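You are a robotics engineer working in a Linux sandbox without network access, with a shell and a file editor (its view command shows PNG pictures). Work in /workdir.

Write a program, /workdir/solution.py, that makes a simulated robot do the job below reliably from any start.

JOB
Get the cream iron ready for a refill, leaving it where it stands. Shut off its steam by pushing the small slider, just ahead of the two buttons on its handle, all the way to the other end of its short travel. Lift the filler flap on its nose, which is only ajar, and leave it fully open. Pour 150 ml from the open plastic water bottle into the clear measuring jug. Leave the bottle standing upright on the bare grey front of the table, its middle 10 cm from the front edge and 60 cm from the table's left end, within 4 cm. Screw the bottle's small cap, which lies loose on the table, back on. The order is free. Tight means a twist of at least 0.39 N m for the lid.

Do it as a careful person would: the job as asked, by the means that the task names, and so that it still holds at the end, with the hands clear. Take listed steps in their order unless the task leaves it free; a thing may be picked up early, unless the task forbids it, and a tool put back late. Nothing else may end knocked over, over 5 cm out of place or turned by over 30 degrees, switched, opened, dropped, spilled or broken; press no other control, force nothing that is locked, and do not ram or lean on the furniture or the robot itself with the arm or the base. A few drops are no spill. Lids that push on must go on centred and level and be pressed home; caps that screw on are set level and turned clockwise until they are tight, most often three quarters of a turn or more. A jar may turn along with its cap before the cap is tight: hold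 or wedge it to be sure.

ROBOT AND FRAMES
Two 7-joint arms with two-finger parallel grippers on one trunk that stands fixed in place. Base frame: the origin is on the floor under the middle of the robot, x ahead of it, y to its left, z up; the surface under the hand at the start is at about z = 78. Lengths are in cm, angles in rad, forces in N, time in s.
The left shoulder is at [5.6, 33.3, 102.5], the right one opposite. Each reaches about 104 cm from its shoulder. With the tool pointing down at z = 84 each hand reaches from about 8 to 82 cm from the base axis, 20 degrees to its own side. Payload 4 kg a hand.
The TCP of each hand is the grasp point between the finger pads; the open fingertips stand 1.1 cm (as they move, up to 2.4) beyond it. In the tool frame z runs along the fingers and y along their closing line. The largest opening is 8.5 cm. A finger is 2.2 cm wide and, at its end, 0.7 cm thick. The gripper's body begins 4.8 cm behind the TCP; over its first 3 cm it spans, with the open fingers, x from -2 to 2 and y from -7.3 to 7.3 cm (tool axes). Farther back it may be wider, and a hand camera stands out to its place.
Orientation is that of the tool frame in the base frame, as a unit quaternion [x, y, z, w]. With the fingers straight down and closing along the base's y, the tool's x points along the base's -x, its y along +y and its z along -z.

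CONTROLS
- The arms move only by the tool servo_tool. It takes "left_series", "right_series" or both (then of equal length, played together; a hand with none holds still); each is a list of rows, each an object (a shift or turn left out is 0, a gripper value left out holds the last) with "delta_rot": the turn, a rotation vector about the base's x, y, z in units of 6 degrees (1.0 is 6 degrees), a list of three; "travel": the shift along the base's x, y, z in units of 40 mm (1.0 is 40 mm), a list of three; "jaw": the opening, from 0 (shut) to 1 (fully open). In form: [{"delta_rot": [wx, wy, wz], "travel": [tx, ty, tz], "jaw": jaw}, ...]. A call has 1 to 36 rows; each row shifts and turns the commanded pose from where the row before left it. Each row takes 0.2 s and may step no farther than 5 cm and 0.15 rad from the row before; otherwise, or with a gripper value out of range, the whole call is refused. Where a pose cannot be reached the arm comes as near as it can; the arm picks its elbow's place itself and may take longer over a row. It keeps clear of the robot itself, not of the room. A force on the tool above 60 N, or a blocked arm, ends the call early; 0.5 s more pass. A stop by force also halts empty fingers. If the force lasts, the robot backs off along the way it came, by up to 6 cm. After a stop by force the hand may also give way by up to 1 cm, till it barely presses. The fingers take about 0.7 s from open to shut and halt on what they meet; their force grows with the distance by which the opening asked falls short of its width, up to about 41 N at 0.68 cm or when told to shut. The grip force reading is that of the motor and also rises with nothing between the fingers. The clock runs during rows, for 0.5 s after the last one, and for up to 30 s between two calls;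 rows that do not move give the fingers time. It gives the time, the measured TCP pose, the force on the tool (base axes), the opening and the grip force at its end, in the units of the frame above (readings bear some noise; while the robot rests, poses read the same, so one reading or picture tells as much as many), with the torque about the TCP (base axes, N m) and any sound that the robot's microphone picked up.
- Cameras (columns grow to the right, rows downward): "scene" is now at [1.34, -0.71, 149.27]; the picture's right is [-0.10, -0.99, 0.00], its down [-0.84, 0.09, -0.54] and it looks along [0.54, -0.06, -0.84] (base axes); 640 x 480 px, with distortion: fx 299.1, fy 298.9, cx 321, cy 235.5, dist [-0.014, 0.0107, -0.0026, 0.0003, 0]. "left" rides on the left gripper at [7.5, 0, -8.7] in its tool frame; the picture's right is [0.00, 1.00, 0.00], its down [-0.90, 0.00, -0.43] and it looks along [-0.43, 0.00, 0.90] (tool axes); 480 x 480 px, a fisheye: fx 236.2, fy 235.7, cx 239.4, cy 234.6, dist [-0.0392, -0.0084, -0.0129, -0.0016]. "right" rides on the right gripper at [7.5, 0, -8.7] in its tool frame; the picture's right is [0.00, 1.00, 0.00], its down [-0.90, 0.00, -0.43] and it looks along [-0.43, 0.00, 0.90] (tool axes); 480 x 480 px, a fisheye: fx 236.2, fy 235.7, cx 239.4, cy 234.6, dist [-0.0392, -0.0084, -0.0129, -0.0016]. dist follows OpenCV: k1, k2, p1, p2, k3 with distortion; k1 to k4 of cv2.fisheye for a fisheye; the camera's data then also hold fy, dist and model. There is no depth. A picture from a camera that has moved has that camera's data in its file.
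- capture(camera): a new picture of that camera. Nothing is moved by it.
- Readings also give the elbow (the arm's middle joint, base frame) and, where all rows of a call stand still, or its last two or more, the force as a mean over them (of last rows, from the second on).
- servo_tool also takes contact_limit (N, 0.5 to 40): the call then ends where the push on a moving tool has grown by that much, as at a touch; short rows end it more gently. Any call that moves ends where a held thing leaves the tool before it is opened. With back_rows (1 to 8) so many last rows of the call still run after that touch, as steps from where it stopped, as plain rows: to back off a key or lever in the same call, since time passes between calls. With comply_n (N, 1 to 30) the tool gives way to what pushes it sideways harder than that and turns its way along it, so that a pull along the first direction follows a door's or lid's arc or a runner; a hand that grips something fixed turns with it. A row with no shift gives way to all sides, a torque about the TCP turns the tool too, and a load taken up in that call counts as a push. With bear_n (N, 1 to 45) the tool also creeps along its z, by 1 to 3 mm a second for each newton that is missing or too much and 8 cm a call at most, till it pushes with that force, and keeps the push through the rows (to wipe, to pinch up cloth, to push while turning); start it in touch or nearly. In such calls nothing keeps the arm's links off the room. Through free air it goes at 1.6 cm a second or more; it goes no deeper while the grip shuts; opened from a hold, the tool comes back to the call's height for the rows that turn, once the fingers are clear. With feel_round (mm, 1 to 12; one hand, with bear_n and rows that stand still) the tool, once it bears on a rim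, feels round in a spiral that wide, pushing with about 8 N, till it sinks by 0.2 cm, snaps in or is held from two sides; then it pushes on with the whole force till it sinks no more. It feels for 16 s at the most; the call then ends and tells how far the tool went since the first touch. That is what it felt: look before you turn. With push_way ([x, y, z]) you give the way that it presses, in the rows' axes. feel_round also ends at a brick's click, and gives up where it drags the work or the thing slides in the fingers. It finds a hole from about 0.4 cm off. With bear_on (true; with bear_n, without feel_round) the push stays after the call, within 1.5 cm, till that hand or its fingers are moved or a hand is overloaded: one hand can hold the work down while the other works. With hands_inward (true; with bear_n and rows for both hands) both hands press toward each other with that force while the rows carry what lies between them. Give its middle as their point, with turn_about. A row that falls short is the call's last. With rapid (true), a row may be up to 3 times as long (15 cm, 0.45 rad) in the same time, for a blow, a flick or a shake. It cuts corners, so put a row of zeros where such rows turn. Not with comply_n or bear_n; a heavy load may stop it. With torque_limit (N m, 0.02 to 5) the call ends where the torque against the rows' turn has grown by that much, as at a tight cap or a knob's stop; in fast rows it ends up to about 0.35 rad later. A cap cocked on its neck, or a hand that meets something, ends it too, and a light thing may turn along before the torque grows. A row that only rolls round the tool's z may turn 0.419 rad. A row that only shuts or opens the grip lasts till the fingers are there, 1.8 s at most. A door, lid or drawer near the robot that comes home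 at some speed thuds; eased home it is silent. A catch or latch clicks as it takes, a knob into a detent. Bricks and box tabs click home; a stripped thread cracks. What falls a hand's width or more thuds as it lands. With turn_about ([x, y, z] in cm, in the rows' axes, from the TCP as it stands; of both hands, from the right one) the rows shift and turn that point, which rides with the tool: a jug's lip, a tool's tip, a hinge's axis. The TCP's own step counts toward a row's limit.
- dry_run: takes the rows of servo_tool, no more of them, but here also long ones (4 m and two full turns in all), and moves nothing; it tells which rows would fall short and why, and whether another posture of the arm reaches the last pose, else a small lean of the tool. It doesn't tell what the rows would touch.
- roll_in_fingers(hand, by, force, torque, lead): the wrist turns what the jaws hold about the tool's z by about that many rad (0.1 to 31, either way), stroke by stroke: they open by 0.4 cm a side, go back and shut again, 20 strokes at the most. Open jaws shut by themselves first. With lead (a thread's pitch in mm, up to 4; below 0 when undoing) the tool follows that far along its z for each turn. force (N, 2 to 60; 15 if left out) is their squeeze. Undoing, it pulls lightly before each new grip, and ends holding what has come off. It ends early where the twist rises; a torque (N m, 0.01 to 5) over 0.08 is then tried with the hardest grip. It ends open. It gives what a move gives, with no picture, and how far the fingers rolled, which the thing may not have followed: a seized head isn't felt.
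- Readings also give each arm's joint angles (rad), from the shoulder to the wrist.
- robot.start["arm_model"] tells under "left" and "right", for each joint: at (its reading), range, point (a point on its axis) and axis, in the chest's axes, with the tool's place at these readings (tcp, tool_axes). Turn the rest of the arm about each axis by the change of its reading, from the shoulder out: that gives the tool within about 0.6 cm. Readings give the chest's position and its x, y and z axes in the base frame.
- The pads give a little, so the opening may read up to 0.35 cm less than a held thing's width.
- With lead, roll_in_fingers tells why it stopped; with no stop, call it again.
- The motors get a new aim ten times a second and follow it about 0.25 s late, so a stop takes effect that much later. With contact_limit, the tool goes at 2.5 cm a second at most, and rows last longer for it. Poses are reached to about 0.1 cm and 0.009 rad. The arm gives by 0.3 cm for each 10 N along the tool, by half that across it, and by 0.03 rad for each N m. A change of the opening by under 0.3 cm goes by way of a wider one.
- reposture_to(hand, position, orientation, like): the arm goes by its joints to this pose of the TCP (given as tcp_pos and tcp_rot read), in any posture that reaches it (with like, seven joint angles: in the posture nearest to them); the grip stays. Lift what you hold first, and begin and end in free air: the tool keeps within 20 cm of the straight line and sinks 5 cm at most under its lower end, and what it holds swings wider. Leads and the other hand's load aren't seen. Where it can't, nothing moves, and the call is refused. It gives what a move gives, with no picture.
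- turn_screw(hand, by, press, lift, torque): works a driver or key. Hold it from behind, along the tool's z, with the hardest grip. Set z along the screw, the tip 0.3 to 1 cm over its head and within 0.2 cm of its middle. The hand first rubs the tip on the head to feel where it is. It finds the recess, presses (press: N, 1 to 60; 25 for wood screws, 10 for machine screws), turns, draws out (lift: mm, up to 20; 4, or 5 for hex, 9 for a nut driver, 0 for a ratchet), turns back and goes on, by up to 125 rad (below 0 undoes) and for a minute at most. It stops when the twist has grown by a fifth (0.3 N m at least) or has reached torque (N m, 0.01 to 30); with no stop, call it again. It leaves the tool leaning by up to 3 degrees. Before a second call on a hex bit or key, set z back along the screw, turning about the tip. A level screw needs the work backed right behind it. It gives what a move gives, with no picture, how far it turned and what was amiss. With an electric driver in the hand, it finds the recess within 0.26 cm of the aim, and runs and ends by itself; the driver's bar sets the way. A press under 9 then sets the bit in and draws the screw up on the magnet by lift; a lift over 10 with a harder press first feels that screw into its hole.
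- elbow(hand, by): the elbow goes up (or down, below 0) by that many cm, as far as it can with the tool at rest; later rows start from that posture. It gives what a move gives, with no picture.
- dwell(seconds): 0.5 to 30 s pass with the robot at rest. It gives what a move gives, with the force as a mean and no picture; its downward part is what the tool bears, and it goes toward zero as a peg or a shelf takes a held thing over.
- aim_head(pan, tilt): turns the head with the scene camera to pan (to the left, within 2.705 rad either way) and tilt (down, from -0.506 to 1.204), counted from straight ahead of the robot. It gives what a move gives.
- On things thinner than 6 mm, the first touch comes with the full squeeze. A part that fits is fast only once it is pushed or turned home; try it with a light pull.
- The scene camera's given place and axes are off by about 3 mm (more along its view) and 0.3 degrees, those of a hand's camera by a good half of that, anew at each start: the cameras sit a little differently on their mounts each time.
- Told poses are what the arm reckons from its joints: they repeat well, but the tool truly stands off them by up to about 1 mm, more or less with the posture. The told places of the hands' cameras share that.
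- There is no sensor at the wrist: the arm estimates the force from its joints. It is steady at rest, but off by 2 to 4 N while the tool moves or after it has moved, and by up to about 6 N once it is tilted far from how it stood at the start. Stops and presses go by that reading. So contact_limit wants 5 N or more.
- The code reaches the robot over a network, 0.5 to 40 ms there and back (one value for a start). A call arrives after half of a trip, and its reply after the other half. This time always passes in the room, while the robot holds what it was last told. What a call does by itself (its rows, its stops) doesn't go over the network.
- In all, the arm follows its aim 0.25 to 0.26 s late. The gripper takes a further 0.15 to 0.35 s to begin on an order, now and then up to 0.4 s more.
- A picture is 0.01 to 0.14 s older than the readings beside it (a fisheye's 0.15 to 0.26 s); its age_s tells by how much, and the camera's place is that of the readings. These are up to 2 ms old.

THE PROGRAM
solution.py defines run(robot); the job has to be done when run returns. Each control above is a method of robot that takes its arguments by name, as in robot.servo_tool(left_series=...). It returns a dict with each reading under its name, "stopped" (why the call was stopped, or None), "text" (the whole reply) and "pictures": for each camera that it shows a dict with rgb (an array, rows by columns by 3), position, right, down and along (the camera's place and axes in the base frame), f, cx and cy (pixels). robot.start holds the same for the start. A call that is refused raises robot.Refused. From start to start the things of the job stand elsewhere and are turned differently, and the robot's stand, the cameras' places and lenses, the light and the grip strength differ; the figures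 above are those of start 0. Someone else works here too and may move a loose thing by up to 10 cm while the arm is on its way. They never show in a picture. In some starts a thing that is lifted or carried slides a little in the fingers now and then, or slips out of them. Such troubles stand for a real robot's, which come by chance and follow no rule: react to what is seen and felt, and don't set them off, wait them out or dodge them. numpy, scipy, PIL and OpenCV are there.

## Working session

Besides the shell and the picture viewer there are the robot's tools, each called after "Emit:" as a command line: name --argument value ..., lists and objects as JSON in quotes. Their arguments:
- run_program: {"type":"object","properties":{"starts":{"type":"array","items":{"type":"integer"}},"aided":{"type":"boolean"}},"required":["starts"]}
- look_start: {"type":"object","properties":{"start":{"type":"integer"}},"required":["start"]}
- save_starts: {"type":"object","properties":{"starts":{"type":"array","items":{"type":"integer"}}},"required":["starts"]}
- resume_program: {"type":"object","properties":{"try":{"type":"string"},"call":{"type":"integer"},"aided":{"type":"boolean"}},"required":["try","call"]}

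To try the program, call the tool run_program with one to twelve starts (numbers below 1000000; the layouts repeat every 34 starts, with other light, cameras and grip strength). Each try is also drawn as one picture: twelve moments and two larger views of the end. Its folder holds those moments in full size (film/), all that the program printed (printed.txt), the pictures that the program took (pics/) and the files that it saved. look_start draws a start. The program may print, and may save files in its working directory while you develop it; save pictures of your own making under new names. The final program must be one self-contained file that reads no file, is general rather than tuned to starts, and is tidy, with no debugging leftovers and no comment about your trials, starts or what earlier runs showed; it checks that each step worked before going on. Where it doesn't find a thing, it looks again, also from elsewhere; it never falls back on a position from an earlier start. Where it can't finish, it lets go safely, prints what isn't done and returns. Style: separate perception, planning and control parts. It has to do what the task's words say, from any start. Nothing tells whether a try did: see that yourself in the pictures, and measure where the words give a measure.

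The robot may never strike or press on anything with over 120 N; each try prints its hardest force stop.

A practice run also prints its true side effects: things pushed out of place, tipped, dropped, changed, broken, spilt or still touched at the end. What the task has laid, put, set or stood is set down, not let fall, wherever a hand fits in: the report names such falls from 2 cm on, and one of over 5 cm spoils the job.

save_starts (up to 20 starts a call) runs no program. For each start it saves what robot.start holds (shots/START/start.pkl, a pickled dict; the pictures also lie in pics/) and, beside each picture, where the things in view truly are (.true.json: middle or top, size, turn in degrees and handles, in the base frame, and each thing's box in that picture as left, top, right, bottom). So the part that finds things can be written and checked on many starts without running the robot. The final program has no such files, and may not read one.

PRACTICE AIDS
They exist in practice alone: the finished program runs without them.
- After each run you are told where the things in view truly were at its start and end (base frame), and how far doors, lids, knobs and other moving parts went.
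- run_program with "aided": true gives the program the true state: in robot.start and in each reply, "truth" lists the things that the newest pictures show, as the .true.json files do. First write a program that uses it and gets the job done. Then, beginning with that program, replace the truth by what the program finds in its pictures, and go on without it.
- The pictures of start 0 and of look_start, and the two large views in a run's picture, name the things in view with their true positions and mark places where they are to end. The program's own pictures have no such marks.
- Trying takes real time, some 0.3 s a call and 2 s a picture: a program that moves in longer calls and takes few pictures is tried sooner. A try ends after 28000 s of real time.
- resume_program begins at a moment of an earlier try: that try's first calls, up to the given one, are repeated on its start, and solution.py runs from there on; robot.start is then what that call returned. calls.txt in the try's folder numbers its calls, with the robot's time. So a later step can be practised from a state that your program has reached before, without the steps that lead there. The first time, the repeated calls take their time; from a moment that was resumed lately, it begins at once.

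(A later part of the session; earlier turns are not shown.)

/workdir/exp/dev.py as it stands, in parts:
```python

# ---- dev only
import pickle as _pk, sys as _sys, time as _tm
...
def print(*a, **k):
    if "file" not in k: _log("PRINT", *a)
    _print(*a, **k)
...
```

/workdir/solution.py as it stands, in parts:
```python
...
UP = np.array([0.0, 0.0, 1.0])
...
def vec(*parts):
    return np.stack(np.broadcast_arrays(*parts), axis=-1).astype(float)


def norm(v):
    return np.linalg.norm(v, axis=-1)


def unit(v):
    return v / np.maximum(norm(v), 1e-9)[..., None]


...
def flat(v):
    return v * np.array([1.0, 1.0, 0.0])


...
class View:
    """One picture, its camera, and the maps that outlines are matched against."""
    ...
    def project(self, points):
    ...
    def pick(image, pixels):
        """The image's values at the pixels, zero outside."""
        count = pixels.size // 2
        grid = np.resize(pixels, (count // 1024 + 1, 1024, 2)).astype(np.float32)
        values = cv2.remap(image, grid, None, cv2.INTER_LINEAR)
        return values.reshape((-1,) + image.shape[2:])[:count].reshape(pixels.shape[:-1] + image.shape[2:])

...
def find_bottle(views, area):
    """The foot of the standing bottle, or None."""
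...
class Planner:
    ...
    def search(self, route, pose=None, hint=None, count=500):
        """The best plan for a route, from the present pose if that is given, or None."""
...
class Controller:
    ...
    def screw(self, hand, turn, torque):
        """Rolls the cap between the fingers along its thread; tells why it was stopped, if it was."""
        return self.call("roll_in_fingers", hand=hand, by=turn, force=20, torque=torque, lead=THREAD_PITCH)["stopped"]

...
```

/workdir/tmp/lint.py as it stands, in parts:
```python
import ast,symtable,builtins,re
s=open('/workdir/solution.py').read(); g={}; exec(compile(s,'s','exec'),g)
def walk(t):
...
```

Emit:
run_program --starts '[200,201,202,203,204,205,206,207,208,209,210,211]'

```text
start 200: the program ran to its end; ended at 362 s after 202 calls; force stops 0; side effects: none; picture: runs/020_start200/film.png
truly, at the start (base frame, cm): iron's filler flap middle [79.1, 8.9, 88.7], turned to 20.0 degrees (shut 0.0, open 100.0); water bottle middle [25.5, 30.1, 88.6], turned -40.0 degrees; measuring jug middle [31.3, -27.4, 85.2], turned 23.0 degrees; bare front of the table top [37.0, -1.0, 78.0], turned -90.0 degrees; lid middle [34.0, 27.0, 78.6], turned -90.0 degrees; dress's turned-over shoulder flap middle [59.0, 45.7, 78.5], its own corners [[56.6, 47.9, 78.5], [57.6, 43.0, 78.4], [61.3, 43.2, 78.2], [59.8, 48.9, 78.2]], 100% lying open; dress's near shoulder ruffle middle [66.1, 37.9, 78.7], its own corners [[58.4, 41.0, 78.4], [62.8, 36.4, 78.2], [71.8, 33.2, 78.2], [67.9, 40.5, 78.4]], 100% lying open; iron's heat dial middle [67.7, 3.5, 85.3], turned to 0.0 degrees (shut 0.0, open 270.0); iron's steam burst button middle [71.8, 6.5, 91.7], slid to -0.0 (shut 0.0, open 0.3); iron's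 spray button middle [72.6, 4.7, 91.7], slid to -0.0 (shut 0.0, open 0.3)
truly, at the end (base frame, cm): iron's steam slider middle [75.8, 7.2, 91.2], slid to -0.0 (shut 0.0, open 0.8); iron's filler flap middle [78.6, 8.5, 92.2], turned to 100.0 degrees (shut 0.0, open 100.0); water bottle middle [31.9, 5.0, 88.6], turned -81.0 degrees; measuring jug middle [31.3, -27.4, 85.2], turned 23.0 degrees; bare front of the table top [37.0, -1.0, 78.0], turned -90.0 degrees; lid middle [31.9, 5.0, 99.0], turned 0.0 degrees
truly, parts that move: iron's filler flap turns from 0 (shut) to 100 (open) degrees: 20 at the start, 19.8 to 100 on the way, 100 at the end; iron's heat dial turns from 0 (shut) to 270 (open) degrees: 0 at the start, 0 to 0 on the way, 0 at the end; iron's steam burst button slides from 0 (shut) to 3 (open) mm: -0 at the start, -0 to -0 on the way, -0 at the end; iron's spray button slides from 0 (shut) to 3 (open) mm: -0 at the start, -0 to -0 on the way, -0 at the end; iron's steam slider slides from 0 (shut) to 8 (open) mm: 8 at the start, -0 to 8 on the way, -0 at the end
Poured about 155 ml.
The job is done.

start 201: the program ran to its end; ended at 322 s after 196 calls; force stops 0; side effects: none; picture: runs/020_start201/film.png
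truly, at the start (base frame, cm): iron's filler flap middle [84.1, 3.9, 88.7], turned to 20.0 degrees (shut 0.0, open 100.0); water bottle middle [45.1, 13.2, 88.6], turned -14.0 degrees; measuring jug middle [45.1, -30.1, 85.2], turned 173.0 degrees; bare front of the table top [42.0, -6.0, 78.0], turned -90.0 degrees; lid middle [39.0, 22.0, 78.6], turned -90.0 degrees
truly, at the end (base frame, cm): iron's steam slider middle [80.8, 2.5, 91.2], slid to -0.0 (shut 0.0, open 0.8); iron's filler flap middle [83.5, 3.8, 92.2], turned to 100.0 degrees (shut 0.0, open 100.0); water bottle middle [36.5, -1.0, 88.6], turned -12.0 degrees; measuring jug middle [45.1, -30.1, 85.2], turned 173.0 degrees; bare front of the table top [42.0, -6.0, 78.0], turned -90.0 degrees
truly, parts that move: iron's filler flap turns from 0 (shut) to 100 (open) degrees: 20 at the start, 19.8 to 100 on the way, 100 at the end; iron's steam slider slides from 0 (shut) to 8 (open) mm: 8 at the start, -0 to 8 on the way, -0 at the end; iron's steam burst button slides from 0 (shut) to 3 (open) mm: -0 at the start, -0 to -0 on the way, -0 at the end; iron's spray button slides from 0 (shut) to 3 (open) mm: -0 at the start, -0 to -0 on the way, -0 at the end; iron's heat dial turns from 0 (shut) to 270 (open) degrees: 0 at the start, 0 to 0 on the way, 0 at the end
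Poured about 148 ml.
The job is done.

start 202: the program ran to its end; ended at 454 s after 229 calls; force stops 0; side effects: none; picture: runs/020_start202/film.png
truly, at the start (base frame, cm): iron's filler flap middle [79.1, 3.9, 88.7], turned to 20.0 degrees (shut 0.0, open 100.0); water bottle middle [34.6, 31.5, 88.6], turned 22.0 degrees; measuring jug middle [41.1, -40.3, 85.2], turned -115.0 degrees; bare front of the table top [37.0, -6.0, 78.0], turned -90.0 degrees; lid middle [34.0, 22.0, 78.6], turned -90.0 degrees; iron's steam burst button middle [71.8, 1.5, 91.7], slid to -0.0 (shut 0.0, open 0.3); iron's heat dial middle [67.7, -1.5, 85.3], turned to 0.0 degrees (shut 0.0, open 270.0); iron's spray button middle [72.6, -0.3, 91.7], slid to -0.0 (shut 0.0, open 0.3); steam iron middle [70.0, -0.5, 85.1], turned 26.0 degrees
truly, at the end (base frame, cm): iron's steam slider middle [75.9, 2.4, 91.2], slid to -0.0 (shut 0.0, open 0.8); iron's filler flap middle [78.6, 3.7, 92.2], turned to 100.0 degrees (shut 0.0, open 100.0); water bottle middle [31.9, -0.6, 88.6], turned -158.0 degrees; measuring jug middle [41.1, -40.3, 85.2], turned -115.0 degrees; bare front of the table top [37.0, -6.0, 78.0], turned -90.0 degrees
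truly, parts that move: iron's filler flap turns from 0 (shut) to 100 (open) degrees: 20 at the start, 19.7 to 100 on the way, 100 at the end; iron's steam burst button slides from 0 (shut) to 3 (open) mm: -0 at the start, -0 to -0 on the way, -0 at the end; iron's heat dial turns from 0 (shut) to 270 (open) degrees: 0 at the start, 0 to 0 on the way, 0 at the end; iron's spray button slides from 0 (shut) to 3 (open) mm: -0 at the start, -0 to -0 on the way, -0 at the end; iron's steam slider slides from 0 (shut) to 8 (open) mm: 8 at the start, -0 to 8 on the way, -0 at the end
Poured about 147 ml.
While pouring the water: there is no clear route on for the left hand.
The job is done.

start 203: the program ran to its end; ended at 362 s after 205 calls; force stops 0; side effects: none; picture: runs/020_start203/film.png
truly, at the start (base frame, cm): iron's steam slider middle [75.1, 2.0, 91.5], slid to 0.8 (shut 0.0, open 0.8); iron's filler flap middle [79.1, 3.9, 88.7], turned to 20.0 degrees (shut 0.0, open 100.0); water bottle middle [38.6, 29.7, 88.6], turned -63.0 degrees; measuring jug middle [35.6, -17.4, 85.2], turned 122.0 degrees; bare front of the table top [37.0, -6.0, 78.0], turned -90.0 degrees; lid middle [34.0, 22.0, 78.6], turned -90.0 degrees; iron's steam burst button middle [71.8, 1.5, 91.7], slid to -0.0 (shut 0.0, open 0.3); iron's spray button middle [72.6, -0.3, 91.7], slid to -0.0 (shut 0.0, open 0.3); iron's heat dial middle [67.7, -1.5, 85.3], turned to 0.0 degrees (shut 0.0, open 270.0); steam iron middle [70.0, -0.4, 85.1], turned 26.0 degrees; dress's turned-over shoulder flap middle [59.0, 40.7, 78.5], its own corners [[56.6, 42.9, 78.5], [57.6, 38.0, 78.4], [61.3, 38.2, 78.2], [59.8, 43.9, 78.2]], 100% lying open; dress's near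 shoulder ruffle middle [66.1, 32.9, 78.7], its own corners [[58.4, 36.0, 78.4], [62.8, 31.4, 78.2], [71.8, 28.3, 78.2], [67.9, 35.5, 78.4]], 100% lying open
truly, at the end (base frame, cm): iron's steam slider middle [75.9, 2.4, 91.2], slid to -0.0 (shut 0.0, open 0.8); iron's filler flap middle [78.6, 3.7, 92.2], turned to 100.0 degrees (shut 0.0, open 100.0); water bottle middle [31.8, 0.0, 88.6], turned -111.0 degrees; measuring jug middle [35.6, -17.4, 85.2], turned 122.0 degrees; bare front of the table top [37.0, -6.0, 78.0], turned -90.0 degrees
truly, parts that move: iron's steam slider slides from 0 (shut) to 8 (open) mm: 8 at the start, -0 to 8 on the way, -0 at the end; iron's filler flap turns from 0 (shut) to 100 (open) degrees: 20 at the start, 19.7 to 100 on the way, 100 at the end; iron's steam burst button slides from 0 (shut) to 3 (open) mm: -0 at the start, -0 to -0 on the way, -0 at the end; iron's spray button slides from 0 (shut) to 3 (open) mm: -0 at the start, -0 to -0 on the way, -0 at the end; iron's heat dial turns from 0 (shut) to 270 (open) degrees: 0 at the start, 0 to 0 on the way, 0 at the end
Poured about 150 ml.
The job is done.

start 204: the program ran to its end; ended at 323 s after 199 calls; force stops 0; side effects: none; picture: runs/020_start204/film.png
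truly, at the start (base frame, cm): iron's steam slider middle [75.1, 2.0, 91.5], slid to 0.8 (shut 0.0, open 0.8); iron's filler flap middle [79.1, 3.9, 88.7], turned to 20.0 degrees (shut 0.0, open 100.0); water bottle middle [48.9, 26.8, 88.6], turned -151.0 degrees; measuring jug middle [35.6, -22.8, 85.2], turned -120.0 degrees; bare front of the table top [37.0, -6.0, 78.0], turned -90.0 degrees; iron's steam burst button middle [71.8, 1.5, 91.7], slid to -0.0 (shut 0.0, open 0.3); iron's heat dial middle [67.7, -1.5, 85.3], turned to 0.0 degrees (shut 0.0, open 270.0); iron's spray button middle [72.6, -0.3, 91.7], slid to -0.0 (shut 0.0, open 0.3); lid middle [34.0, 22.0, 78.6], turned -90.0 degrees; steam iron middle [70.0, -0.5, 85.1], turned 26.0 degrees
truly, at the end (base frame, cm): iron's steam slider middle [75.9, 2.4, 91.1], slid to -0.0 (shut 0.0, open 0.8); iron's filler flap middle [78.7, 3.8, 92.1], turned to 100.0 degrees (shut 0.0, open 100.0); water bottle middle [32.2, -0.4, 88.6], turned 153.0 degrees; measuring jug middle [35.6, -22.8, 85.2], turned -120.0 degrees; bare front of the table top [37.0, -6.0, 78.0], turned -90.0 degrees
truly, parts that move: iron's steam slider slides from 0 (shut) to 8 (open) mm: 8 at the start, -0 to 8 on the way, -0 at the end; iron's filler flap turns from 0 (shut) to 100 (open) degrees: 20 at the start, 19.7 to 100 on the way, 100 at the end; iron's steam burst button slides from 0 (shut) to 3 (open) mm: -0 at the start, -0 to -0 on the way, -0 at the end; iron's heat dial turns from 0 (shut) to 270 (open) degrees: 0 at the start, 0 to 0 on the way, 0 at the end; iron's spray button slides from 0 (shut) to 3 (open) mm: -0 at the start, -0 to -0 on the way, -0 at the end
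Poured about 150 ml.
The job is done.

start 205: the program ran to its end; ended at 340 s after 216 calls; force stops 0; side effects: none; picture: runs/020_start205/film.png
truly, at the start (base frame, cm): iron's filler flap middle [79.1, 8.9, 88.7], turned to 20.0 degrees (shut 0.0, open 100.0); water bottle middle [27.4, -2.0, 88.6], turned -129.0 degrees; measuring jug middle [34.2, -30.0, 85.2], turned -145.0 degrees; bare front of the table top [37.0, -1.0, 78.0], turned -90.0 degrees; iron's heat dial middle [67.7, 3.5, 85.3], turned to 0.0 degrees (shut 0.0, open 270.0); iron's spray button middle [72.6, 4.7, 91.7], slid to -0.0 (shut 0.0, open 0.3); lid middle [34.0, 27.0, 78.6], turned -90.0 degrees
truly, at the end (base frame, cm): iron's steam slider middle [75.9, 7.3, 91.2], slid to -0.0 (shut 0.0, open 0.8); iron's filler flap middle [78.6, 8.7, 92.2], turned to 100.0 degrees (shut 0.0, open 100.0); water bottle middle [31.4, 5.5, 88.6], turned -133.0 degrees; measuring jug middle [34.2, -30.0, 85.2], turned -145.0 degrees; bare front of the table top [37.0, -1.0, 78.0], turned -90.0 degrees; lid middle [31.4, 5.5, 99.0], turned 0.0 degrees
truly, parts that move: iron's filler flap turns from 0 (shut) to 100 (open) degrees: 20 at the start, 19.7 to 100 on the way, 100 at the end; iron's heat dial turns from 0 (shut) to 270 (open) degrees: 0 at the start, 0 to 0 on the way, 0 at the end; iron's spray button slides from 0 (shut) to 3 (open) mm: -0 at the start, -0 to -0 on the way, -0 at the end; iron's steam slider slides from 0 (shut) to 8 (open) mm: 8 at the start, -0 to 8 on the way, -0 at the end; iron's steam burst button slides from 0 (shut) to 3 (open) mm: -0 at the start, -0 to -0 on the way, -0 at the end
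Poured about 149 ml.
The job is done.

start 206: the program ran to its end; ended at 382 s after 231 calls; force stops 0; side effects: none; picture: runs/020_start206/film.png
truly, at the start (base frame, cm): iron's filler flap middle [79.1, 3.9, 88.7], turned to 20.0 degrees (shut 0.0, open 100.0); water bottle middle [32.0, 13.7, 88.6], turned 38.0 degrees; measuring jug middle [38.2, -12.3, 85.2], turned 176.0 degrees; bare front of the table top [37.0, -6.0, 78.0], turned -90.0 degrees; lid middle [34.0, 22.0, 78.6], turned -90.0 degrees; iron's steam burst button middle [71.8, 1.5, 91.7], slid to -0.0 (shut 0.0, open 0.3); iron's spray button middle [72.6, -0.3, 91.7], slid to -0.0 (shut 0.0, open 0.3)
truly, at the end (base frame, cm): iron's steam slider middle [75.9, 2.3, 91.1], slid to -0.0 (shut 0.0, open 0.8); iron's filler flap middle [78.6, 3.6, 92.1], turned to 100.0 degrees (shut 0.0, open 100.0); water bottle middle [31.7, 0.4, 88.6], turned 16.0 degrees; measuring jug middle [38.2, -12.3, 85.2], turned 176.0 degrees; bare front of the table top [37.0, -6.0, 78.0], turned -90.0 degrees
truly, parts that move: iron's filler flap turns from 0 (shut) to 100 (open) degrees: 20 at the start, 19.8 to 100 on the way, 100 at the end; iron's steam burst button slides from 0 (shut) to 3 (open) mm: -0 at the start, -0 to -0 on the way, -0 at the end; iron's spray button slides from 0 (shut) to 3 (open) mm: -0 at the start, -0 to -0 on the way, -0 at the end; iron's steam slider slides from 0 (shut) to 8 (open) mm: 8 at the start, -0 to 8 on the way, -0 at the end; iron's heat dial turns from 0 (shut) to 270 (open) degrees: 0 at the start, 0 to 0 on the way, 0 at the end
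Poured about 150 ml.
The job is done.

start 207: the program ran to its end; ended at 319 s after 199 calls; force stops 0; side effects: none; picture: runs/020_start207/film.png
truly, at the start (base frame, cm): iron's filler flap middle [79.1, 3.9, 88.7], turned to 20.0 degrees (shut 0.0, open 100.0); water bottle middle [45.0, -2.8, 88.6], turned -125.0 degrees; measuring jug middle [42.3, -21.4, 85.2], turned 92.0 degrees; bare front of the table top [37.0, -6.0, 78.0], turned -90.0 degrees; lid middle [34.0, 22.0, 78.6], turned -90.0 degrees
truly, at the end (base frame, cm): iron's steam slider middle [75.9, 2.4, 91.2], slid to -0.0 (shut 0.0, open 0.8); iron's filler flap middle [78.6, 3.7, 92.2], turned to 100.0 degrees (shut 0.0, open 100.0); water bottle middle [31.3, 0.5, 88.6], turned -148.0 degrees; measuring jug middle [42.3, -21.4, 85.2], turned 92.0 degrees; bare front of the table top [37.0, -6.0, 78.0], turned -90.0 degrees
truly, parts that move: iron's filler flap turns from 0 (shut) to 100 (open) degrees: 20 at the start, 19.7 to 100 on the way, 100 at the end; iron's steam slider slides from 0 (shut) to 8 (open) mm: 8 at the start, -0 to 8 on the way, -0 at the end; iron's steam burst button slides from 0 (shut) to 3 (open) mm: -0 at the start, -0 to -0 on the way, -0 at the end; iron's spray button slides from 0 (shut) to 3 (open) mm: -0 at the start, -0 to -0 on the way, -0 at the end; iron's heat dial turns from 0 (shut) to 270 (open) degrees: 0 at the start, 0 to 0 on the way, 0 at the end
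Poured about 152 ml.
The job is done.

start 208: the program ran to its end; ended at 327 s after 201 calls; force stops 0; side effects: none; picture: runs/020_start208/film.png
truly, at the start (base frame, cm): iron's filler flap middle [84.1, 3.9, 88.7], turned to 20.0 degrees (shut 0.0, open 100.0); water bottle middle [50.4, 2.0, 88.6], turned 81.0 degrees; measuring jug middle [37.3, -18.5, 85.2], turned 147.0 degrees; bare front of the table top [42.0, -6.0, 78.0], turned -90.0 degrees; lid middle [39.0, 22.0, 78.6], turned -90.0 degrees
truly, at the end (base frame, cm): iron's steam slider middle [80.9, 2.4, 91.1], slid to -0.0 (shut 0.0, open 0.8); iron's filler flap middle [83.7, 3.7, 92.1], turned to 100.0 degrees (shut 0.0, open 100.0); water bottle middle [36.6, 0.8, 88.6], turned 69.0 degrees; measuring jug middle [37.3, -18.5, 85.2], turned 147.0 degrees; bare front of the table top [42.0, -6.0, 78.0], turned -90.0 degrees
truly, parts that move: iron's filler flap turns from 0 (shut) to 100 (open) degrees: 20 at the start, 19.7 to 100 on the way, 100 at the end; iron's steam slider slides from 0 (shut) to 8 (open) mm: 8 at the start, -0 to 8 on the way, -0 at the end; iron's steam burst button slides from 0 (shut) to 3 (open) mm: -0 at the start, -0 to -0 on the way, -0 at the end; iron's spray button slides from 0 (shut) to 3 (open) mm: -0 at the start, -0 to -0 on the way, -0 at the end; iron's heat dial turns from 0 (shut) to 270 (open) degrees: 0 at the start, 0 to 0 on the way, 0 at the end
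Poured about 152 ml.
The job is done.

start 209: the program ran to its end; ended at 357 s after 218 calls; force stops 0; side effects: none; picture: runs/020_start209/film.png
truly, at the start (base frame, cm): iron's filler flap middle [84.1, 3.9, 88.7], turned to 20.0 degrees (shut 0.0, open 100.0); water bottle middle [41.6, 14.0, 88.6], turned 23.0 degrees; measuring jug middle [36.5, -38.5, 85.2], turned -102.0 degrees; bare front of the table top [42.0, -6.0, 78.0], turned -90.0 degrees; lid middle [39.0, 22.0, 78.6], turned -90.0 degrees; iron's steam burst button middle [76.8, 1.5, 91.7], slid to -0.0 (shut 0.0, open 0.3)
truly, at the end (base frame, cm): iron's steam slider middle [80.9, 2.3, 91.2], slid to -0.0 (shut 0.0, open 0.8); iron's filler flap middle [83.6, 3.7, 92.2], turned to 100.0 degrees (shut 0.0, open 100.0); water bottle middle [36.6, 0.0, 88.6], turned 29.0 degrees; measuring jug middle [36.5, -38.5, 85.2], turned -102.0 degrees; bare front of the table top [42.0, -6.0, 78.0], turned -90.0 degrees
truly, parts that move: iron's filler flap turns from 0 (shut) to 100 (open) degrees: 20 at the start, 19.7 to 100 on the way, 100 at the end; iron's steam burst button slides from 0 (shut) to 3 (open) mm: -0 at the start, -0 to -0 on the way, -0 at the end; iron's steam slider slides from 0 (shut) to 8 (open) mm: 8 at the start, -0 to 8 on the way, -0 at the end; iron's spray button slides from 0 (shut) to 3 (open) mm: -0 at the start, -0 to -0 on the way, -0 at the end; iron's heat dial turns from 0 (shut) to 270 (open) degrees: 0 at the start, 0 to 0 on the way, 0 at the end
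Poured about 151 ml.
The job is done.

start 210: the program ran to its end; ended at 322 s after 200 calls; force stops 0; side effects: none; picture: runs/020_start210/film.png
truly, at the start (base frame, cm): iron's filler flap middle [84.1, 3.9, 88.7], turned to 20.0 degrees (shut 0.0, open 100.0); water bottle middle [41.3, 11.6, 88.6], turned -62.0 degrees; measuring jug middle [40.7, -19.3, 85.2], turned -28.0 degrees; bare front of the table top [42.0, -6.0, 78.0], turned -90.0 degrees; lid middle [39.0, 22.0, 78.6], turned -90.0 degrees
truly, at the end (base frame, cm): iron's steam slider middle [80.9, 2.4, 91.2], slid to -0.0 (shut 0.0, open 0.8); iron's filler flap middle [83.6, 3.7, 92.2], turned to 100.0 degrees (shut 0.0, open 100.0); water bottle middle [36.7, -0.4, 88.6], turned -86.0 degrees; measuring jug middle [40.7, -19.3, 85.2], turned -28.0 degrees; bare front of the table top [42.0, -6.0, 78.0], turned -90.0 degrees
truly, parts that move: iron's filler flap turns from 0 (shut) to 100 (open) degrees: 20 at the start, 19.7 to 100 on the way, 100 at the end; iron's steam slider slides from 0 (shut) to 8 (open) mm: 8 at the start, -0 to 8 on the way, -0 at the end; iron's steam burst button slides from 0 (shut) to 3 (open) mm: -0 at the start, -0 to -0 on the way, -0 at the end; iron's spray button slides from 0 (shut) to 3 (open) mm: -0 at the start, -0 to -0 on the way, -0 at the end; iron's heat dial turns from 0 (shut) to 270 (open) degrees: 0 at the start, 0 to 0 on the way, 0 at the end
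Poured about 148 ml.
The job is done.

start 211: the program ran to its end; ended at 364 s after 197 calls; force stops 0; side effects: none; picture: runs/020_start211/film.png
truly, at the start (base frame, cm): iron's steam slider middle [75.1, 2.0, 91.5], slid to 0.8 (shut 0.0, open 0.8); iron's filler flap middle [79.1, 3.9, 88.7], turned to 20.0 degrees (shut 0.0, open 100.0); water bottle middle [29.1, 32.4, 88.6], turned -108.0 degrees; measuring jug middle [31.8, -22.5, 85.2], turned 126.0 degrees; bare front of the table top [37.0, -6.0, 78.0], turned -90.0 degrees; lid middle [34.0, 22.0, 78.6], turned -90.0 degrees
truly, at the end (base frame, cm): iron's steam slider middle [75.8, 2.4, 91.2], slid to -0.0 (shut 0.0, open 0.8); iron's filler flap middle [78.5, 3.7, 92.2], turned to 100.0 degrees (shut 0.0, open 100.0); water bottle middle [31.3, 0.0, 88.6], turned -80.0 degrees; measuring jug middle [31.8, -22.5, 85.2], turned 126.0 degrees; bare front of the table top [37.0, -6.0, 78.0], turned -90.0 degrees
truly, parts that move: iron's steam slider slides from 0 (shut) to 8 (open) mm: 8 at the start, -0 to 8 on the way, -0 at the end; iron's filler flap turns from 0 (shut) to 100 (open) degrees: 20 at the start, 19.7 to 100 on the way, 100 at the end; iron's spray button slides from 0 (shut) to 3 (open) mm: -0 at the start, -0 to -0 on the way, -0 at the end; iron's steam burst button slides from 0 (shut) to 3 (open) mm: -0 at the start, -0 to -0 on the way, -0 at the end; iron's heat dial turns from 0 (shut) to 270 (open) degrees: 0 at the start, 0 to 0 on the way, 0 at the end
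Poured about 151 ml.
The job is done.
```

```bash
cd /workdir; ls runs/020_start202 runs/020_start202/film; ls runs/020_start202/pics | tail -12; cut -c1-150 runs/020_start202/calls.txt | sed -n '1,4p;85,125p'
```

```text
runs/020_start202:
calls.txt
film
film.png
pics
printed.txt
solution.py

runs/020_start202/film:
00_0s.png
01_17s.png
02_65s.png
03_104s.png
04_117s.png
05_144s.png
06_162s.png
07_210s.png
08_263s.png
09_325s.png
10_397s.png
11_454s.png
228_right.json
228_right.png
237_left.json
237_left.png
252_left.json
252_left.png
258_scene.json
258_scene.png
259_left.json
259_left.png
260_right.json
260_right.png
1 1.1 s aim_head
2 2.1 s dwell
3 2.1 s capture
4 2.2 s capture
85 194.2 s servo_tool
86 198.9 s servo_tool
87 203.4 s reposture_to
88 207.6 s reposture_to
89 208.7 s aim_head
90 209.7 s dwell
91 209.7 s capture
92 209.8 s capture
93 209.8 s capture
94 219.1 s reposture_to
95 223.5 s reposture_to
96 224.5 s dwell
97 224.6 s capture
98 227.6 s servo_tool
99 228.6 s dwell
100 228.6 s capture
101 231.7 s servo_tool
102 232.7 s dwell
103 232.7 s capture
104 234.6 s servo_tool
105 235.7 s dwell
106 235.7 s capture
107 237.4 s servo_tool
108 238.4 s dwell
109 238.4 s capture
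110 241.1 s servo_tool
111 242.1 s dwell
112 242.2 s capture
113 245.2 s servo_tool
114 246.3 s dwell
115 246.3 s capture
116 249.4 s servo_tool
117 250.4 s dwell
118 250.4 s capture
119 252.0 s servo_tool
120 253.1 s servo_tool
121 254.3 s servo_tool
122 255.6 s servo_tool
123 258.6 s servo_tool
124 259.6 s dwell
125 259.6 s capture
```

View /workdir/runs/020_start202/film.png

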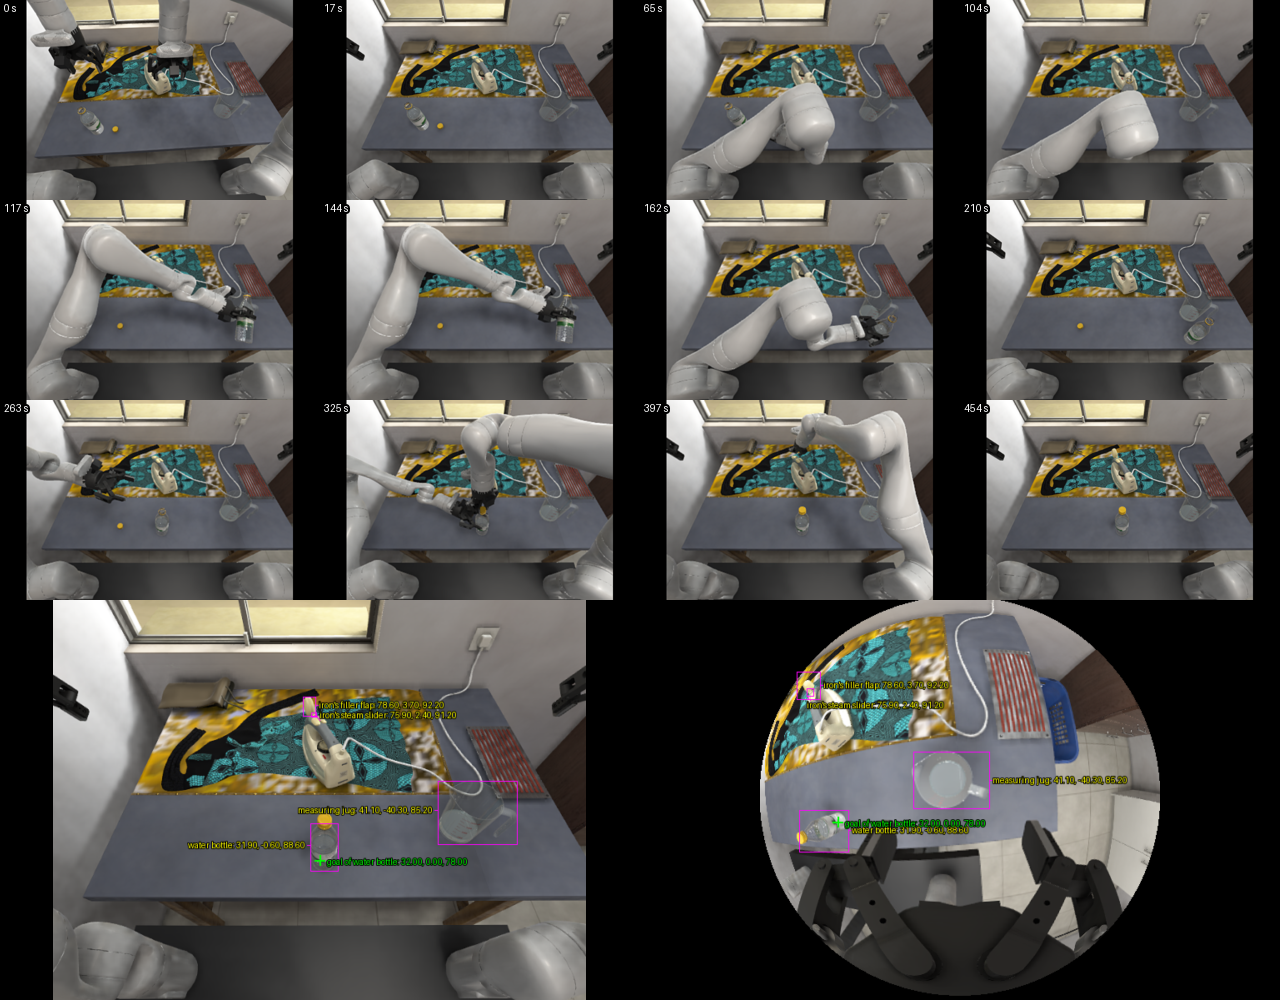

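```bash
cd /workdir && cat > tmp/endview.py <<'EOF'
import sys,glob,json,re,numpy as np,cv2
exec(open('/workdir/solution.py').read().split('# ---- dev only')[0])
tiles=[]
for d in sorted(glob.glob(f'/workdir/runs/{sys.argv[1]}_start*')):
    calls=[l.split() for l in open(d+'/calls.txt')]
    n=max(int(c[0]) for c in calls if c[-1]=='roll_in_fingers')
    pics=sorted(glob.glob(d+'/pics/*.json'),key=lambda f:int(f.split('/')[-1].split('_')[0]))
    def load(f):
        j=json.load(open(f)); j['rgb']=cv2.imread(f[:-4]+'png')[...,::-1]; return View(j)
    last=[load(f) for f in pics[-3:]]
    foot=find_bottle(last,(vec(35,2,0),(10,10)))
    side=[v for v in (load(f) for f in pics if 'scene' not in f) if abs(v.pos[2]-98.5)<2.5 and norm(flat(v.pos-foot))<26]
    v=side[-1]; right=unit(np.cross(foot-v.pos,UP))
    P=foot+np.linspace(-3,3,180)[None,:,None]*right+np.linspace(23.5,17.5,180)[:,None,None]*UP
    a=View.pick(v.rgb,v.project(P)).astype(np.uint8).copy()
    px=last[0].project(foot+12*UP).astype(int); b=cv2.resize(last[0].rgb[px[1]-45:px[1]+45,px[0]-30:px[0]+30],(120,180)).astype(np.uint8)
    cv2.putText(a,d[-3:],(3,16),0,0.6,(255,0,0),2); tiles.append(np.hstack([a,b]))
while len(tiles)%4: tiles.append(tiles[0]*0)
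cv2.imwrite('/workdir/tmp/endview.png',np.vstack([np.hstack(tiles[i:i+4]) for i in range(0,len(tiles),4)])[...,::-1])
EOF
OMP_NUM_THREADS=1 python3 tmp/endview.py 020; python3 - <<'EOF'
import glob,re,numpy as np
out=[]
for d in sorted(glob.glob('/workdir/runs/01[23789]_start*')):
    try: L=open(d+'/log.txt').read().split('\n')
    except: continue
    edge=None; tips=False; xs=[]
    for l in L:
        if 'TIP' in l: tips=True
        if 'Poured' in l: break
        m=re.search(r'B\(\[([^\]]*)\]',l)
        if m and tips and 'measure_water' in l: xs.append([float(x) for x in m.group(1).split(',')])
        m=re.search(r'C\(\[([^\]]*)\]',l)
        if m and edge is None: edge=float(m.group(1).split(',')[0])-12
    if xs and edge: out.append((round(min(x[0] for x in xs)-edge,1),d[-12:]))
print(len(out),sorted(out)[:14])
EOF
```

```text
37 [(-0.3, '019_start150'), (0.3, '/013_start14'), (1.7, '019_start151'), (1.9, '019_start154'), (2.5, '/013_start25'), (2.6, '/012_start13'), (3.4, 's/013_start6'), (4.0, '019_start157'), (4.2, '019_start139'), (4.3, '/012_start14'), (4.3, '/012_start15'), (4.6, '/012_start21'), (4.9, 's/012_start6'), (5.2, '018_start139')]
```

View /workdir/tmp/endview.png

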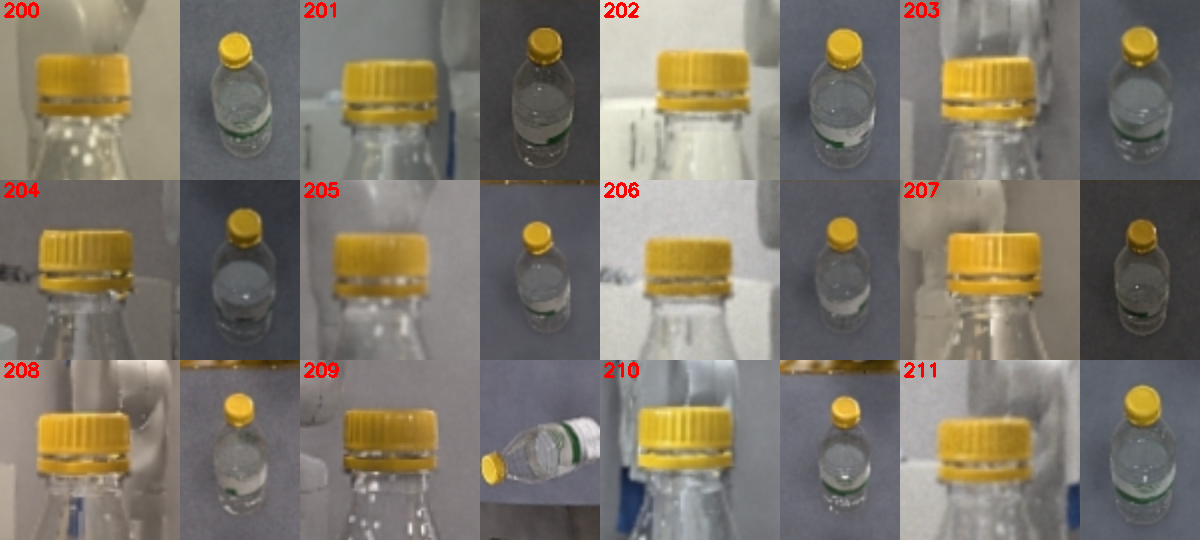

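```bash
cd /workdir && ls tmp/*.py | tr '\n' ' '; ls shots | tr '\n' ' '; cat tmp/p.py; grep -l "pour_stage" tmp/*.py; sed -n 1,80p tmp/fake.py; grep -h "PLAN.*pour_stage" runs/019_start150/log.txt runs/019_start151/log.txt runs/019_start154/log.txt | cut -c1-260
```

```text
tmp/a1.py tmp/a2.py tmp/a3.py tmp/a4.py tmp/b1.py tmp/b10.py tmp/b11.py tmp/b12.py tmp/b2.py tmp/b3.py tmp/b4.py tmp/b5.py tmp/b6.py tmp/b7.py tmp/b8.py tmp/b9.py tmp/dbg.py tmp/dots.py tmp/dots2.py tmp/ed.py tmp/endview.py tmp/fake.py tmp/fitpour.py tmp/fitpour2.py tmp/k1.py tmp/k2.py tmp/lint.py tmp/lv.py tmp/lv1.py tmp/lv2.py tmp/lv3.py tmp/lv4.py tmp/lv5.py tmp/mont.py tmp/p.py tmp/r1.py tmp/r2.py tmp/slides.py tmp/solution_v014.py tmp/solution_v019.py tmp/solution_v020.py tmp/t1.py tmp/t10.py tmp/t11.py tmp/t2.py tmp/t3.py tmp/t4.py tmp/t5.py tmp/t6.py tmp/t7.py tmp/t8.py tmp/t9.py tmp/tab.py tmp/tidy.py tmp/tilterr.py tmp/u.py 0 1 10 11 12 13 14 15 16 17 18 19 2 20 21 22 23 24 25 26 27 28 29 3 30 31 32 33 34 35 36 37 38 39 4 5 6 7 8 9 import pickle,sys,types,time,json,glob,os
from PIL import Image
m=types.ModuleType('sol'); sys.modules['sol']=m
exec(compile(''.join(open('/workdir/src/'+f).read() for f in sorted(os.listdir('/workdir/src')) if f.endswith('.py')),'all.py','exec'),m.__dict__)
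globals().update({k:v for k,v in m.__dict__.items() if not k.startswith('__')})
np.set_printoptions(precision=2,suppress=True,linewidth=170)
def raw(f): return pickle.load(open(f,'rb'))
def pose(st,h): return np.array(st[h+'_tcp_pos']),Rotation.from_quat(st[h+'_tcp_rot']).as_matrix()
_mount={}
def mount(start,h):
    if (start,h) not in _mount:
        st=raw(f'/workdir/shots/{start}/start.pkl'); _mount[start,h]=find_mount(View(st['pictures'][h]),*pose(st,h))
    return _mount[start,h]
def load(f,cal=True):
    d=raw(f); p=d['pic']; sh=None
    if p.get('model')=='fisheye' and cal:
        h=min(HANDS,key=lambda h:norm(pose(d['st'],h)[0]+pose(d['st'],h)[1]@vec(7.5,0,-8.8)-p['position']))
        e=d.get('mount',{}).get(h)
        if e is None: e=mount(int(f.split('start')[1].split('/')[0]),h)
        sh=pose(d['st'],h)[0]+pose(d['st'],h)[1]@e
    v=View(p,sh); v.st=d['st']; return v
def rect(cam,o,a,b,ra,rb,k,grid=1,lab=1,img=None):
    s=np.arange(ra[0],ra[1],1/k); t=np.arange(rb[1],rb[0],-1/k)
    uv=cam.project(o+s[None,:,None]*a+t[:,None,None]*b)
    im=np.clip(cv2.remap(cam.rgb if img is None else img,uv,None,cv2.INTER_CUBIC),0,255).astype(np.uint8); ov=im.copy()
    if grid:
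        for g in np.arange(np.ceil(ra[0]/grid)*grid,ra[1],grid):
            x=int(round((g-ra[0])*k)); cv2.line(ov,(x,0),(x,len(t)),(255,0,0),1)
        for g in np.arange(np.ceil(rb[0]/grid)*grid,rb[1],grid):
            y=int(round((rb[1]-g)*k)); cv2.line(ov,(0,y),(len(s),y),(255,0,0),1)
        im=cv2.addWeighted(im,0.75,ov,0.25,0)
        for g in np.arange(np.ceil(ra[0]/grid/lab)*grid*lab,ra[1],grid*lab): cv2.putText(im,f'{g:g}',(int((g-ra[0])*k)+1,12),0,0.4,(255,255,0),1)
        for g in np.arange(np.ceil(rb[0]/grid/lab)*grid*lab,rb[1],grid*lab): cv2.putText(im,f'{g:g}',(1,int((rb[1]-g)*k)-2),0,0.4,(255,255,0),1)
    return im
def crop(v,centre,half,k,outlines=(),pts=None,img=None):
    c=np.round(v.project(centre)).astype(int); src=np.clip(v.rgb if img is None else img,0,255).astype(np.uint8)
    if src.ndim==2: src=np.dstack([src]*3)
    M=np.array([[k,0,k*(half-c[0])],[0,k,k*(half-c[1])]],float); im=cv2.warpAffine(src,M,(int(2*half*k),)*2,flags=cv2.INTER_CUBIC)
    for o in outlines:
        for a,b in (v.project(o.reshape(-1,2,3))-c+half)*k: cv2.circle(im,tuple(np.round((a+b)/2).astype(int).tolist()),1,(255,0,0),-1)
    if pts is not None:
        for a in (v.project(pts.reshape(-1,3))-c+half)*k: cv2.circle(im,tuple(np.round(a).astype(int).tolist()),1,(0,255,0),-1)
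    return im
def save(f,rows):
    R=[]
    for r in rows:
        h=max(i.shape[0] for i in r); R.append(np.hstack([np.pad(i,((0,h-i.shape[0]),(0,0),(0,0))) for i in r]))
    w=max(i.shape[1] for i in R); Image.fromarray(np.vstack([np.pad(i,((0,0),(0,w-i.shape[1]),(0,0))) for i in R])).save(f)
def things(start): return {t['name']:t for t in json.load(open(f'/workdir/shots/{start}/pics/000_scene.true.json'))['things']}
def S_of(s):
    T=things(s); off=np.array(T['bare front of the table']['top'])-vec(37,-6,78); return vec(75.1,2.02,91.5)+off
IA=bearing(deg(25.6)); IL=np.cross(UP,IA)
def truth_of(s):
    T={}
    for c in('left','right','scene'): T.update({t['name']:t for t in json.load(open(f'/workdir/shots/{s}/pics/000_{c}.true.json'))['things']})
    off=np.array(T['bare front of the table']['top'])-vec(37,-6,78); jy=deg(T['measuring jug']['yaw']); fz=lambda n: flat(np.array(T[n]['centre']))+78*UP
    return dict(corner=vec(22,60,78)+off,bottle=fz('water bottle'),jug=fz('measuring jug')-1.5*bearing(jy),handle=jy,cap=vec(34,22,78)+off,slider=vec(75.1,2.02,91.5)+off)
def asif(v,h,tcp,tool):
    import copy; p,R=pose(v.st,h); w=copy.copy(v); w.pos=tcp+tool@((v.pos-p)@R); w.axes=tool@R.T@v.axes; return w
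class R0:
    def __init__(s,st): s.start=st
def planner(c,sc,h,q,rng,extra=[]):
    o=OTHER[h]; ce,r=c.arms[o].spheres(q[o][None])
    return Planner(c.arms[h],sc.obstacles()+extra+[('other',balls(ce[0],r+0.5)),('robot',cylinder(c.arms[o].shoulder,7,110)),('own',cylinder(c.arms[h].shoulder,5.5,92))],sc.clutter(),q[h],rng)
def setup(s,seed=0):
    c=Controller(R0(raw(f'/workdir/shots/{s}/start.pkl'))); T=truth_of(s); rng=np.random.default_rng(seed)
    sc=Scene(Table(T['corner'],0),T['bottle'],T['jug'],T['handle'],T['cap'],Iron(T['slider'],deg(25.6)))
    q={h:c.posture(h) for h in HANDS}
    for h in HANDS: q[h]=planner(c,sc,h,q,rng).search([park_stage(h)],count=150).postures[0]
    return c,sc,q,rng
def explain(P,p):
    print(round(p.cost),{k:round(float(v),1) for k,v in p.choice.items()})
    for q,l in zip(p.postures,sum(p.parts,[])):
        ce,r=P.arm.spheres(q[None],l.opening,l.load); o=[]
        for n,d in P.obstacles:
            e=0 if n in l.gone else FIRST_HAND_SPHERE if n in l.near else None
            g=(d(ce[:,:e])-r[:e])[0]
            if len(g) and g.min()<4.5: o.append(f'{n}:{g.argmin()}:{g.min():.1f}')
        print('  ',l.pos.round(0),q.round(1),'strain',P.arm.strain(q[None]).round(1),'cost',P.cost(q[None],l,0.8).round(1),*o)
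tmp/solution_v014.py
tmp/solution_v019.py
tmp/solution_v020.py
tmp/t10.py
tmp/t9.py
import pickle,sys,numpy as np
from scipy.spatial.transform import Rotation
class Fake:
    class Refused(Exception): pass
    def __init__(s,start,ns):
        s.start=pickle.load(open(f'/workdir/shots/{start}/start.pkl','rb')); s.st={k:v for k,v in s.start.items() if k not in('arm_model',)}
        s.ns=ns; s.arms={h:ns['ArmModel'](h,s.start['arm_model'][h],np.array(s.start['chest position']),np.array(s.start['chest axes'])) for h in('left','right')}
        import json; s.start['truth']=json.load(open(f'/workdir/shots/{start}/pics/000_scene.true.json'))['things']; s.st['truth']=[]
    def setq(s,h,q):
        p,R=s.arms[h].forward(q[None])[:2]; s.st[h+'_joint angles']=q.tolist(); s.st[h+'_tcp_pos']=p[0].tolist(); s.st[h+'_tcp_rot']=Rotation.from_matrix(R[0]).as_quat().tolist()
    def servo_tool(s,**kw):
        for h in('left','right'):
            if h+'_series' not in kw: continue
            q=np.array(s.st[h+'_joint angles'])[None]; p,R=s.arms[h].forward(q)[:2]
            assert len(kw[h+'_series'])<=36
            for r in kw[h+'_series']:
                t=np.array(r.get('travel',[0,0,0]))*4; w=np.array(r.get('delta_rot',[0,0,0]))*np.radians(6)
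                assert np.linalg.norm(t)<=5 and np.linalg.norm(w)<=0.15
                p=p+t; R=Rotation.from_rotvec(w).as_matrix()@R
                q,_=s.arms[h].solve(p,R,q,4); s.st['clock']+=0.2
                if 'jaw' in r: s.st[h+'_grip_width']=r['jaw']*8.5
            s.setq(h,q[0])
        return dict(s.st)
    def reposture_to(s,hand,position,orientation,like): s.setq(hand,np.array(like)); return dict(s.st)
    def roll_in_fingers(s,**k): return dict(s.st)
    def dwell(s,seconds): return dict(s.st)
    def aim_head(s,**k): return dict(s.st)
    def capture(s,camera): return {'stopped':None,'pictures':{camera:s.start['pictures'][camera]}}
if __name__=='__main__':
    import os,types; m=types.ModuleType('sol'); sys.modules['sol']=m; ns=m.__dict__
    exec(compile(open('/workdir/solution.py').read(),'solution.py','exec'),ns)
    os.makedirs('/tmp/fk',exist_ok=True); os.chdir('/tmp/fk'); ns['run'](Fake(int(sys.argv[1]),ns))
[  17.4    42] PLAN left ['fetch_stage', 'pour_stage', 'stand_stage'] 500 2.4s (65, {'heading': -1.72, 'turn': -0.37, 'bend': -7.82, 'way': 1.52, 'apart': 16.15, 'goal_turn': -0.08, 'goal_bend': -1.57, 'goal_x': -0.23, 'goal_y': 0.43})
[  17.4    45] PLAN right ['fetch_stage', 'pour_stage', 'stand_stage'] 500 2.5s (176, {'heading': 1.94, 'turn': 0.72, 'bend': 1.66, 'way': 1.69, 'apart': 16.08, 'goal_turn': -0.33, 'goal_bend': 4.04, 'goal_x': 0.47, 'goal_y': -0.75})
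[  52.7   124] PLAN left ['pour_stage', 'stand_stage'] 500 3.0s (59, {'turn': -0.35, 'bend': -7.05, 'way': 1.51, 'apart': 16.04, 'goal_turn': -0.0, 'goal_bend': 0.06, 'goal_x': 0.02, 'goal_y': 0.15})
[  17.2    43] PLAN left ['fetch_stage', 'pour_stage', 'stand_stage'] 500 2.7s (71, {'heading': -2.11, 'turn': -0.08, 'bend': -4.7, 'way': 1.41, 'apart': 15.4, 'goal_turn': -0.19, 'goal_bend': -2.38, 'goal_x': -0.22, 'goal_y': -0.03})
[  17.2    51] PLAN right ['fetch_stage', 'pour_stage', 'stand_stage'] 500 2.5s (144, {'heading': 1.89, 'turn': 0.48, 'bend': -2.03, 'way': 1.64, 'apart': 16.57, 'goal_turn': -0.1, 'goal_bend': 4.3, 'goal_x': 0.4, 'goal_y': -0.82})
[  51.3   130] PLAN left ['pour_stage', 'stand_stage'] 500 2.7s (66, {'turn': -0.09, 'bend': -4.56, 'way': 1.44, 'apart': 15.4, 'goal_turn': -0.0, 'goal_bend': 0.13, 'goal_x': 0.04, 'goal_y': -0.13})
[  17.2    49] PLAN left ['fetch_stage', 'pour_stage', 'stand_stage'] 500 3.3s (59, {'heading': -1.65, 'turn': -0.3, 'bend': 0.94, 'way': 1.5, 'apart': 14.83, 'goal_turn': -0.19, 'goal_bend': 0.27, 'goal_x': 1.0, 'goal_y': 0.31})
[  17.2    53] PLAN right ['fetch_stage', 'pour_stage', 'stand_stage'] 500 2.0s (87, {'heading': 0.98, 'turn': -0.24, 'bend': -0.87, 'way': -1.5, 'apart': 14.14, 'goal_turn': 1.28, 'goal_bend': 5.65, 'goal_x': 0.07, 'goal_y': -0.46})
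[  50.9   119] PLAN left ['pour_stage', 'stand_stage'] 500 3.2s (54, {'turn': -0.33, 'bend': 0.44, 'way': 1.53, 'apart': 14.66, 'goal_turn': 0.01, 'goal_bend': -0.63, 'goal_x': 0.65, 'goal_y': -0.06})
```

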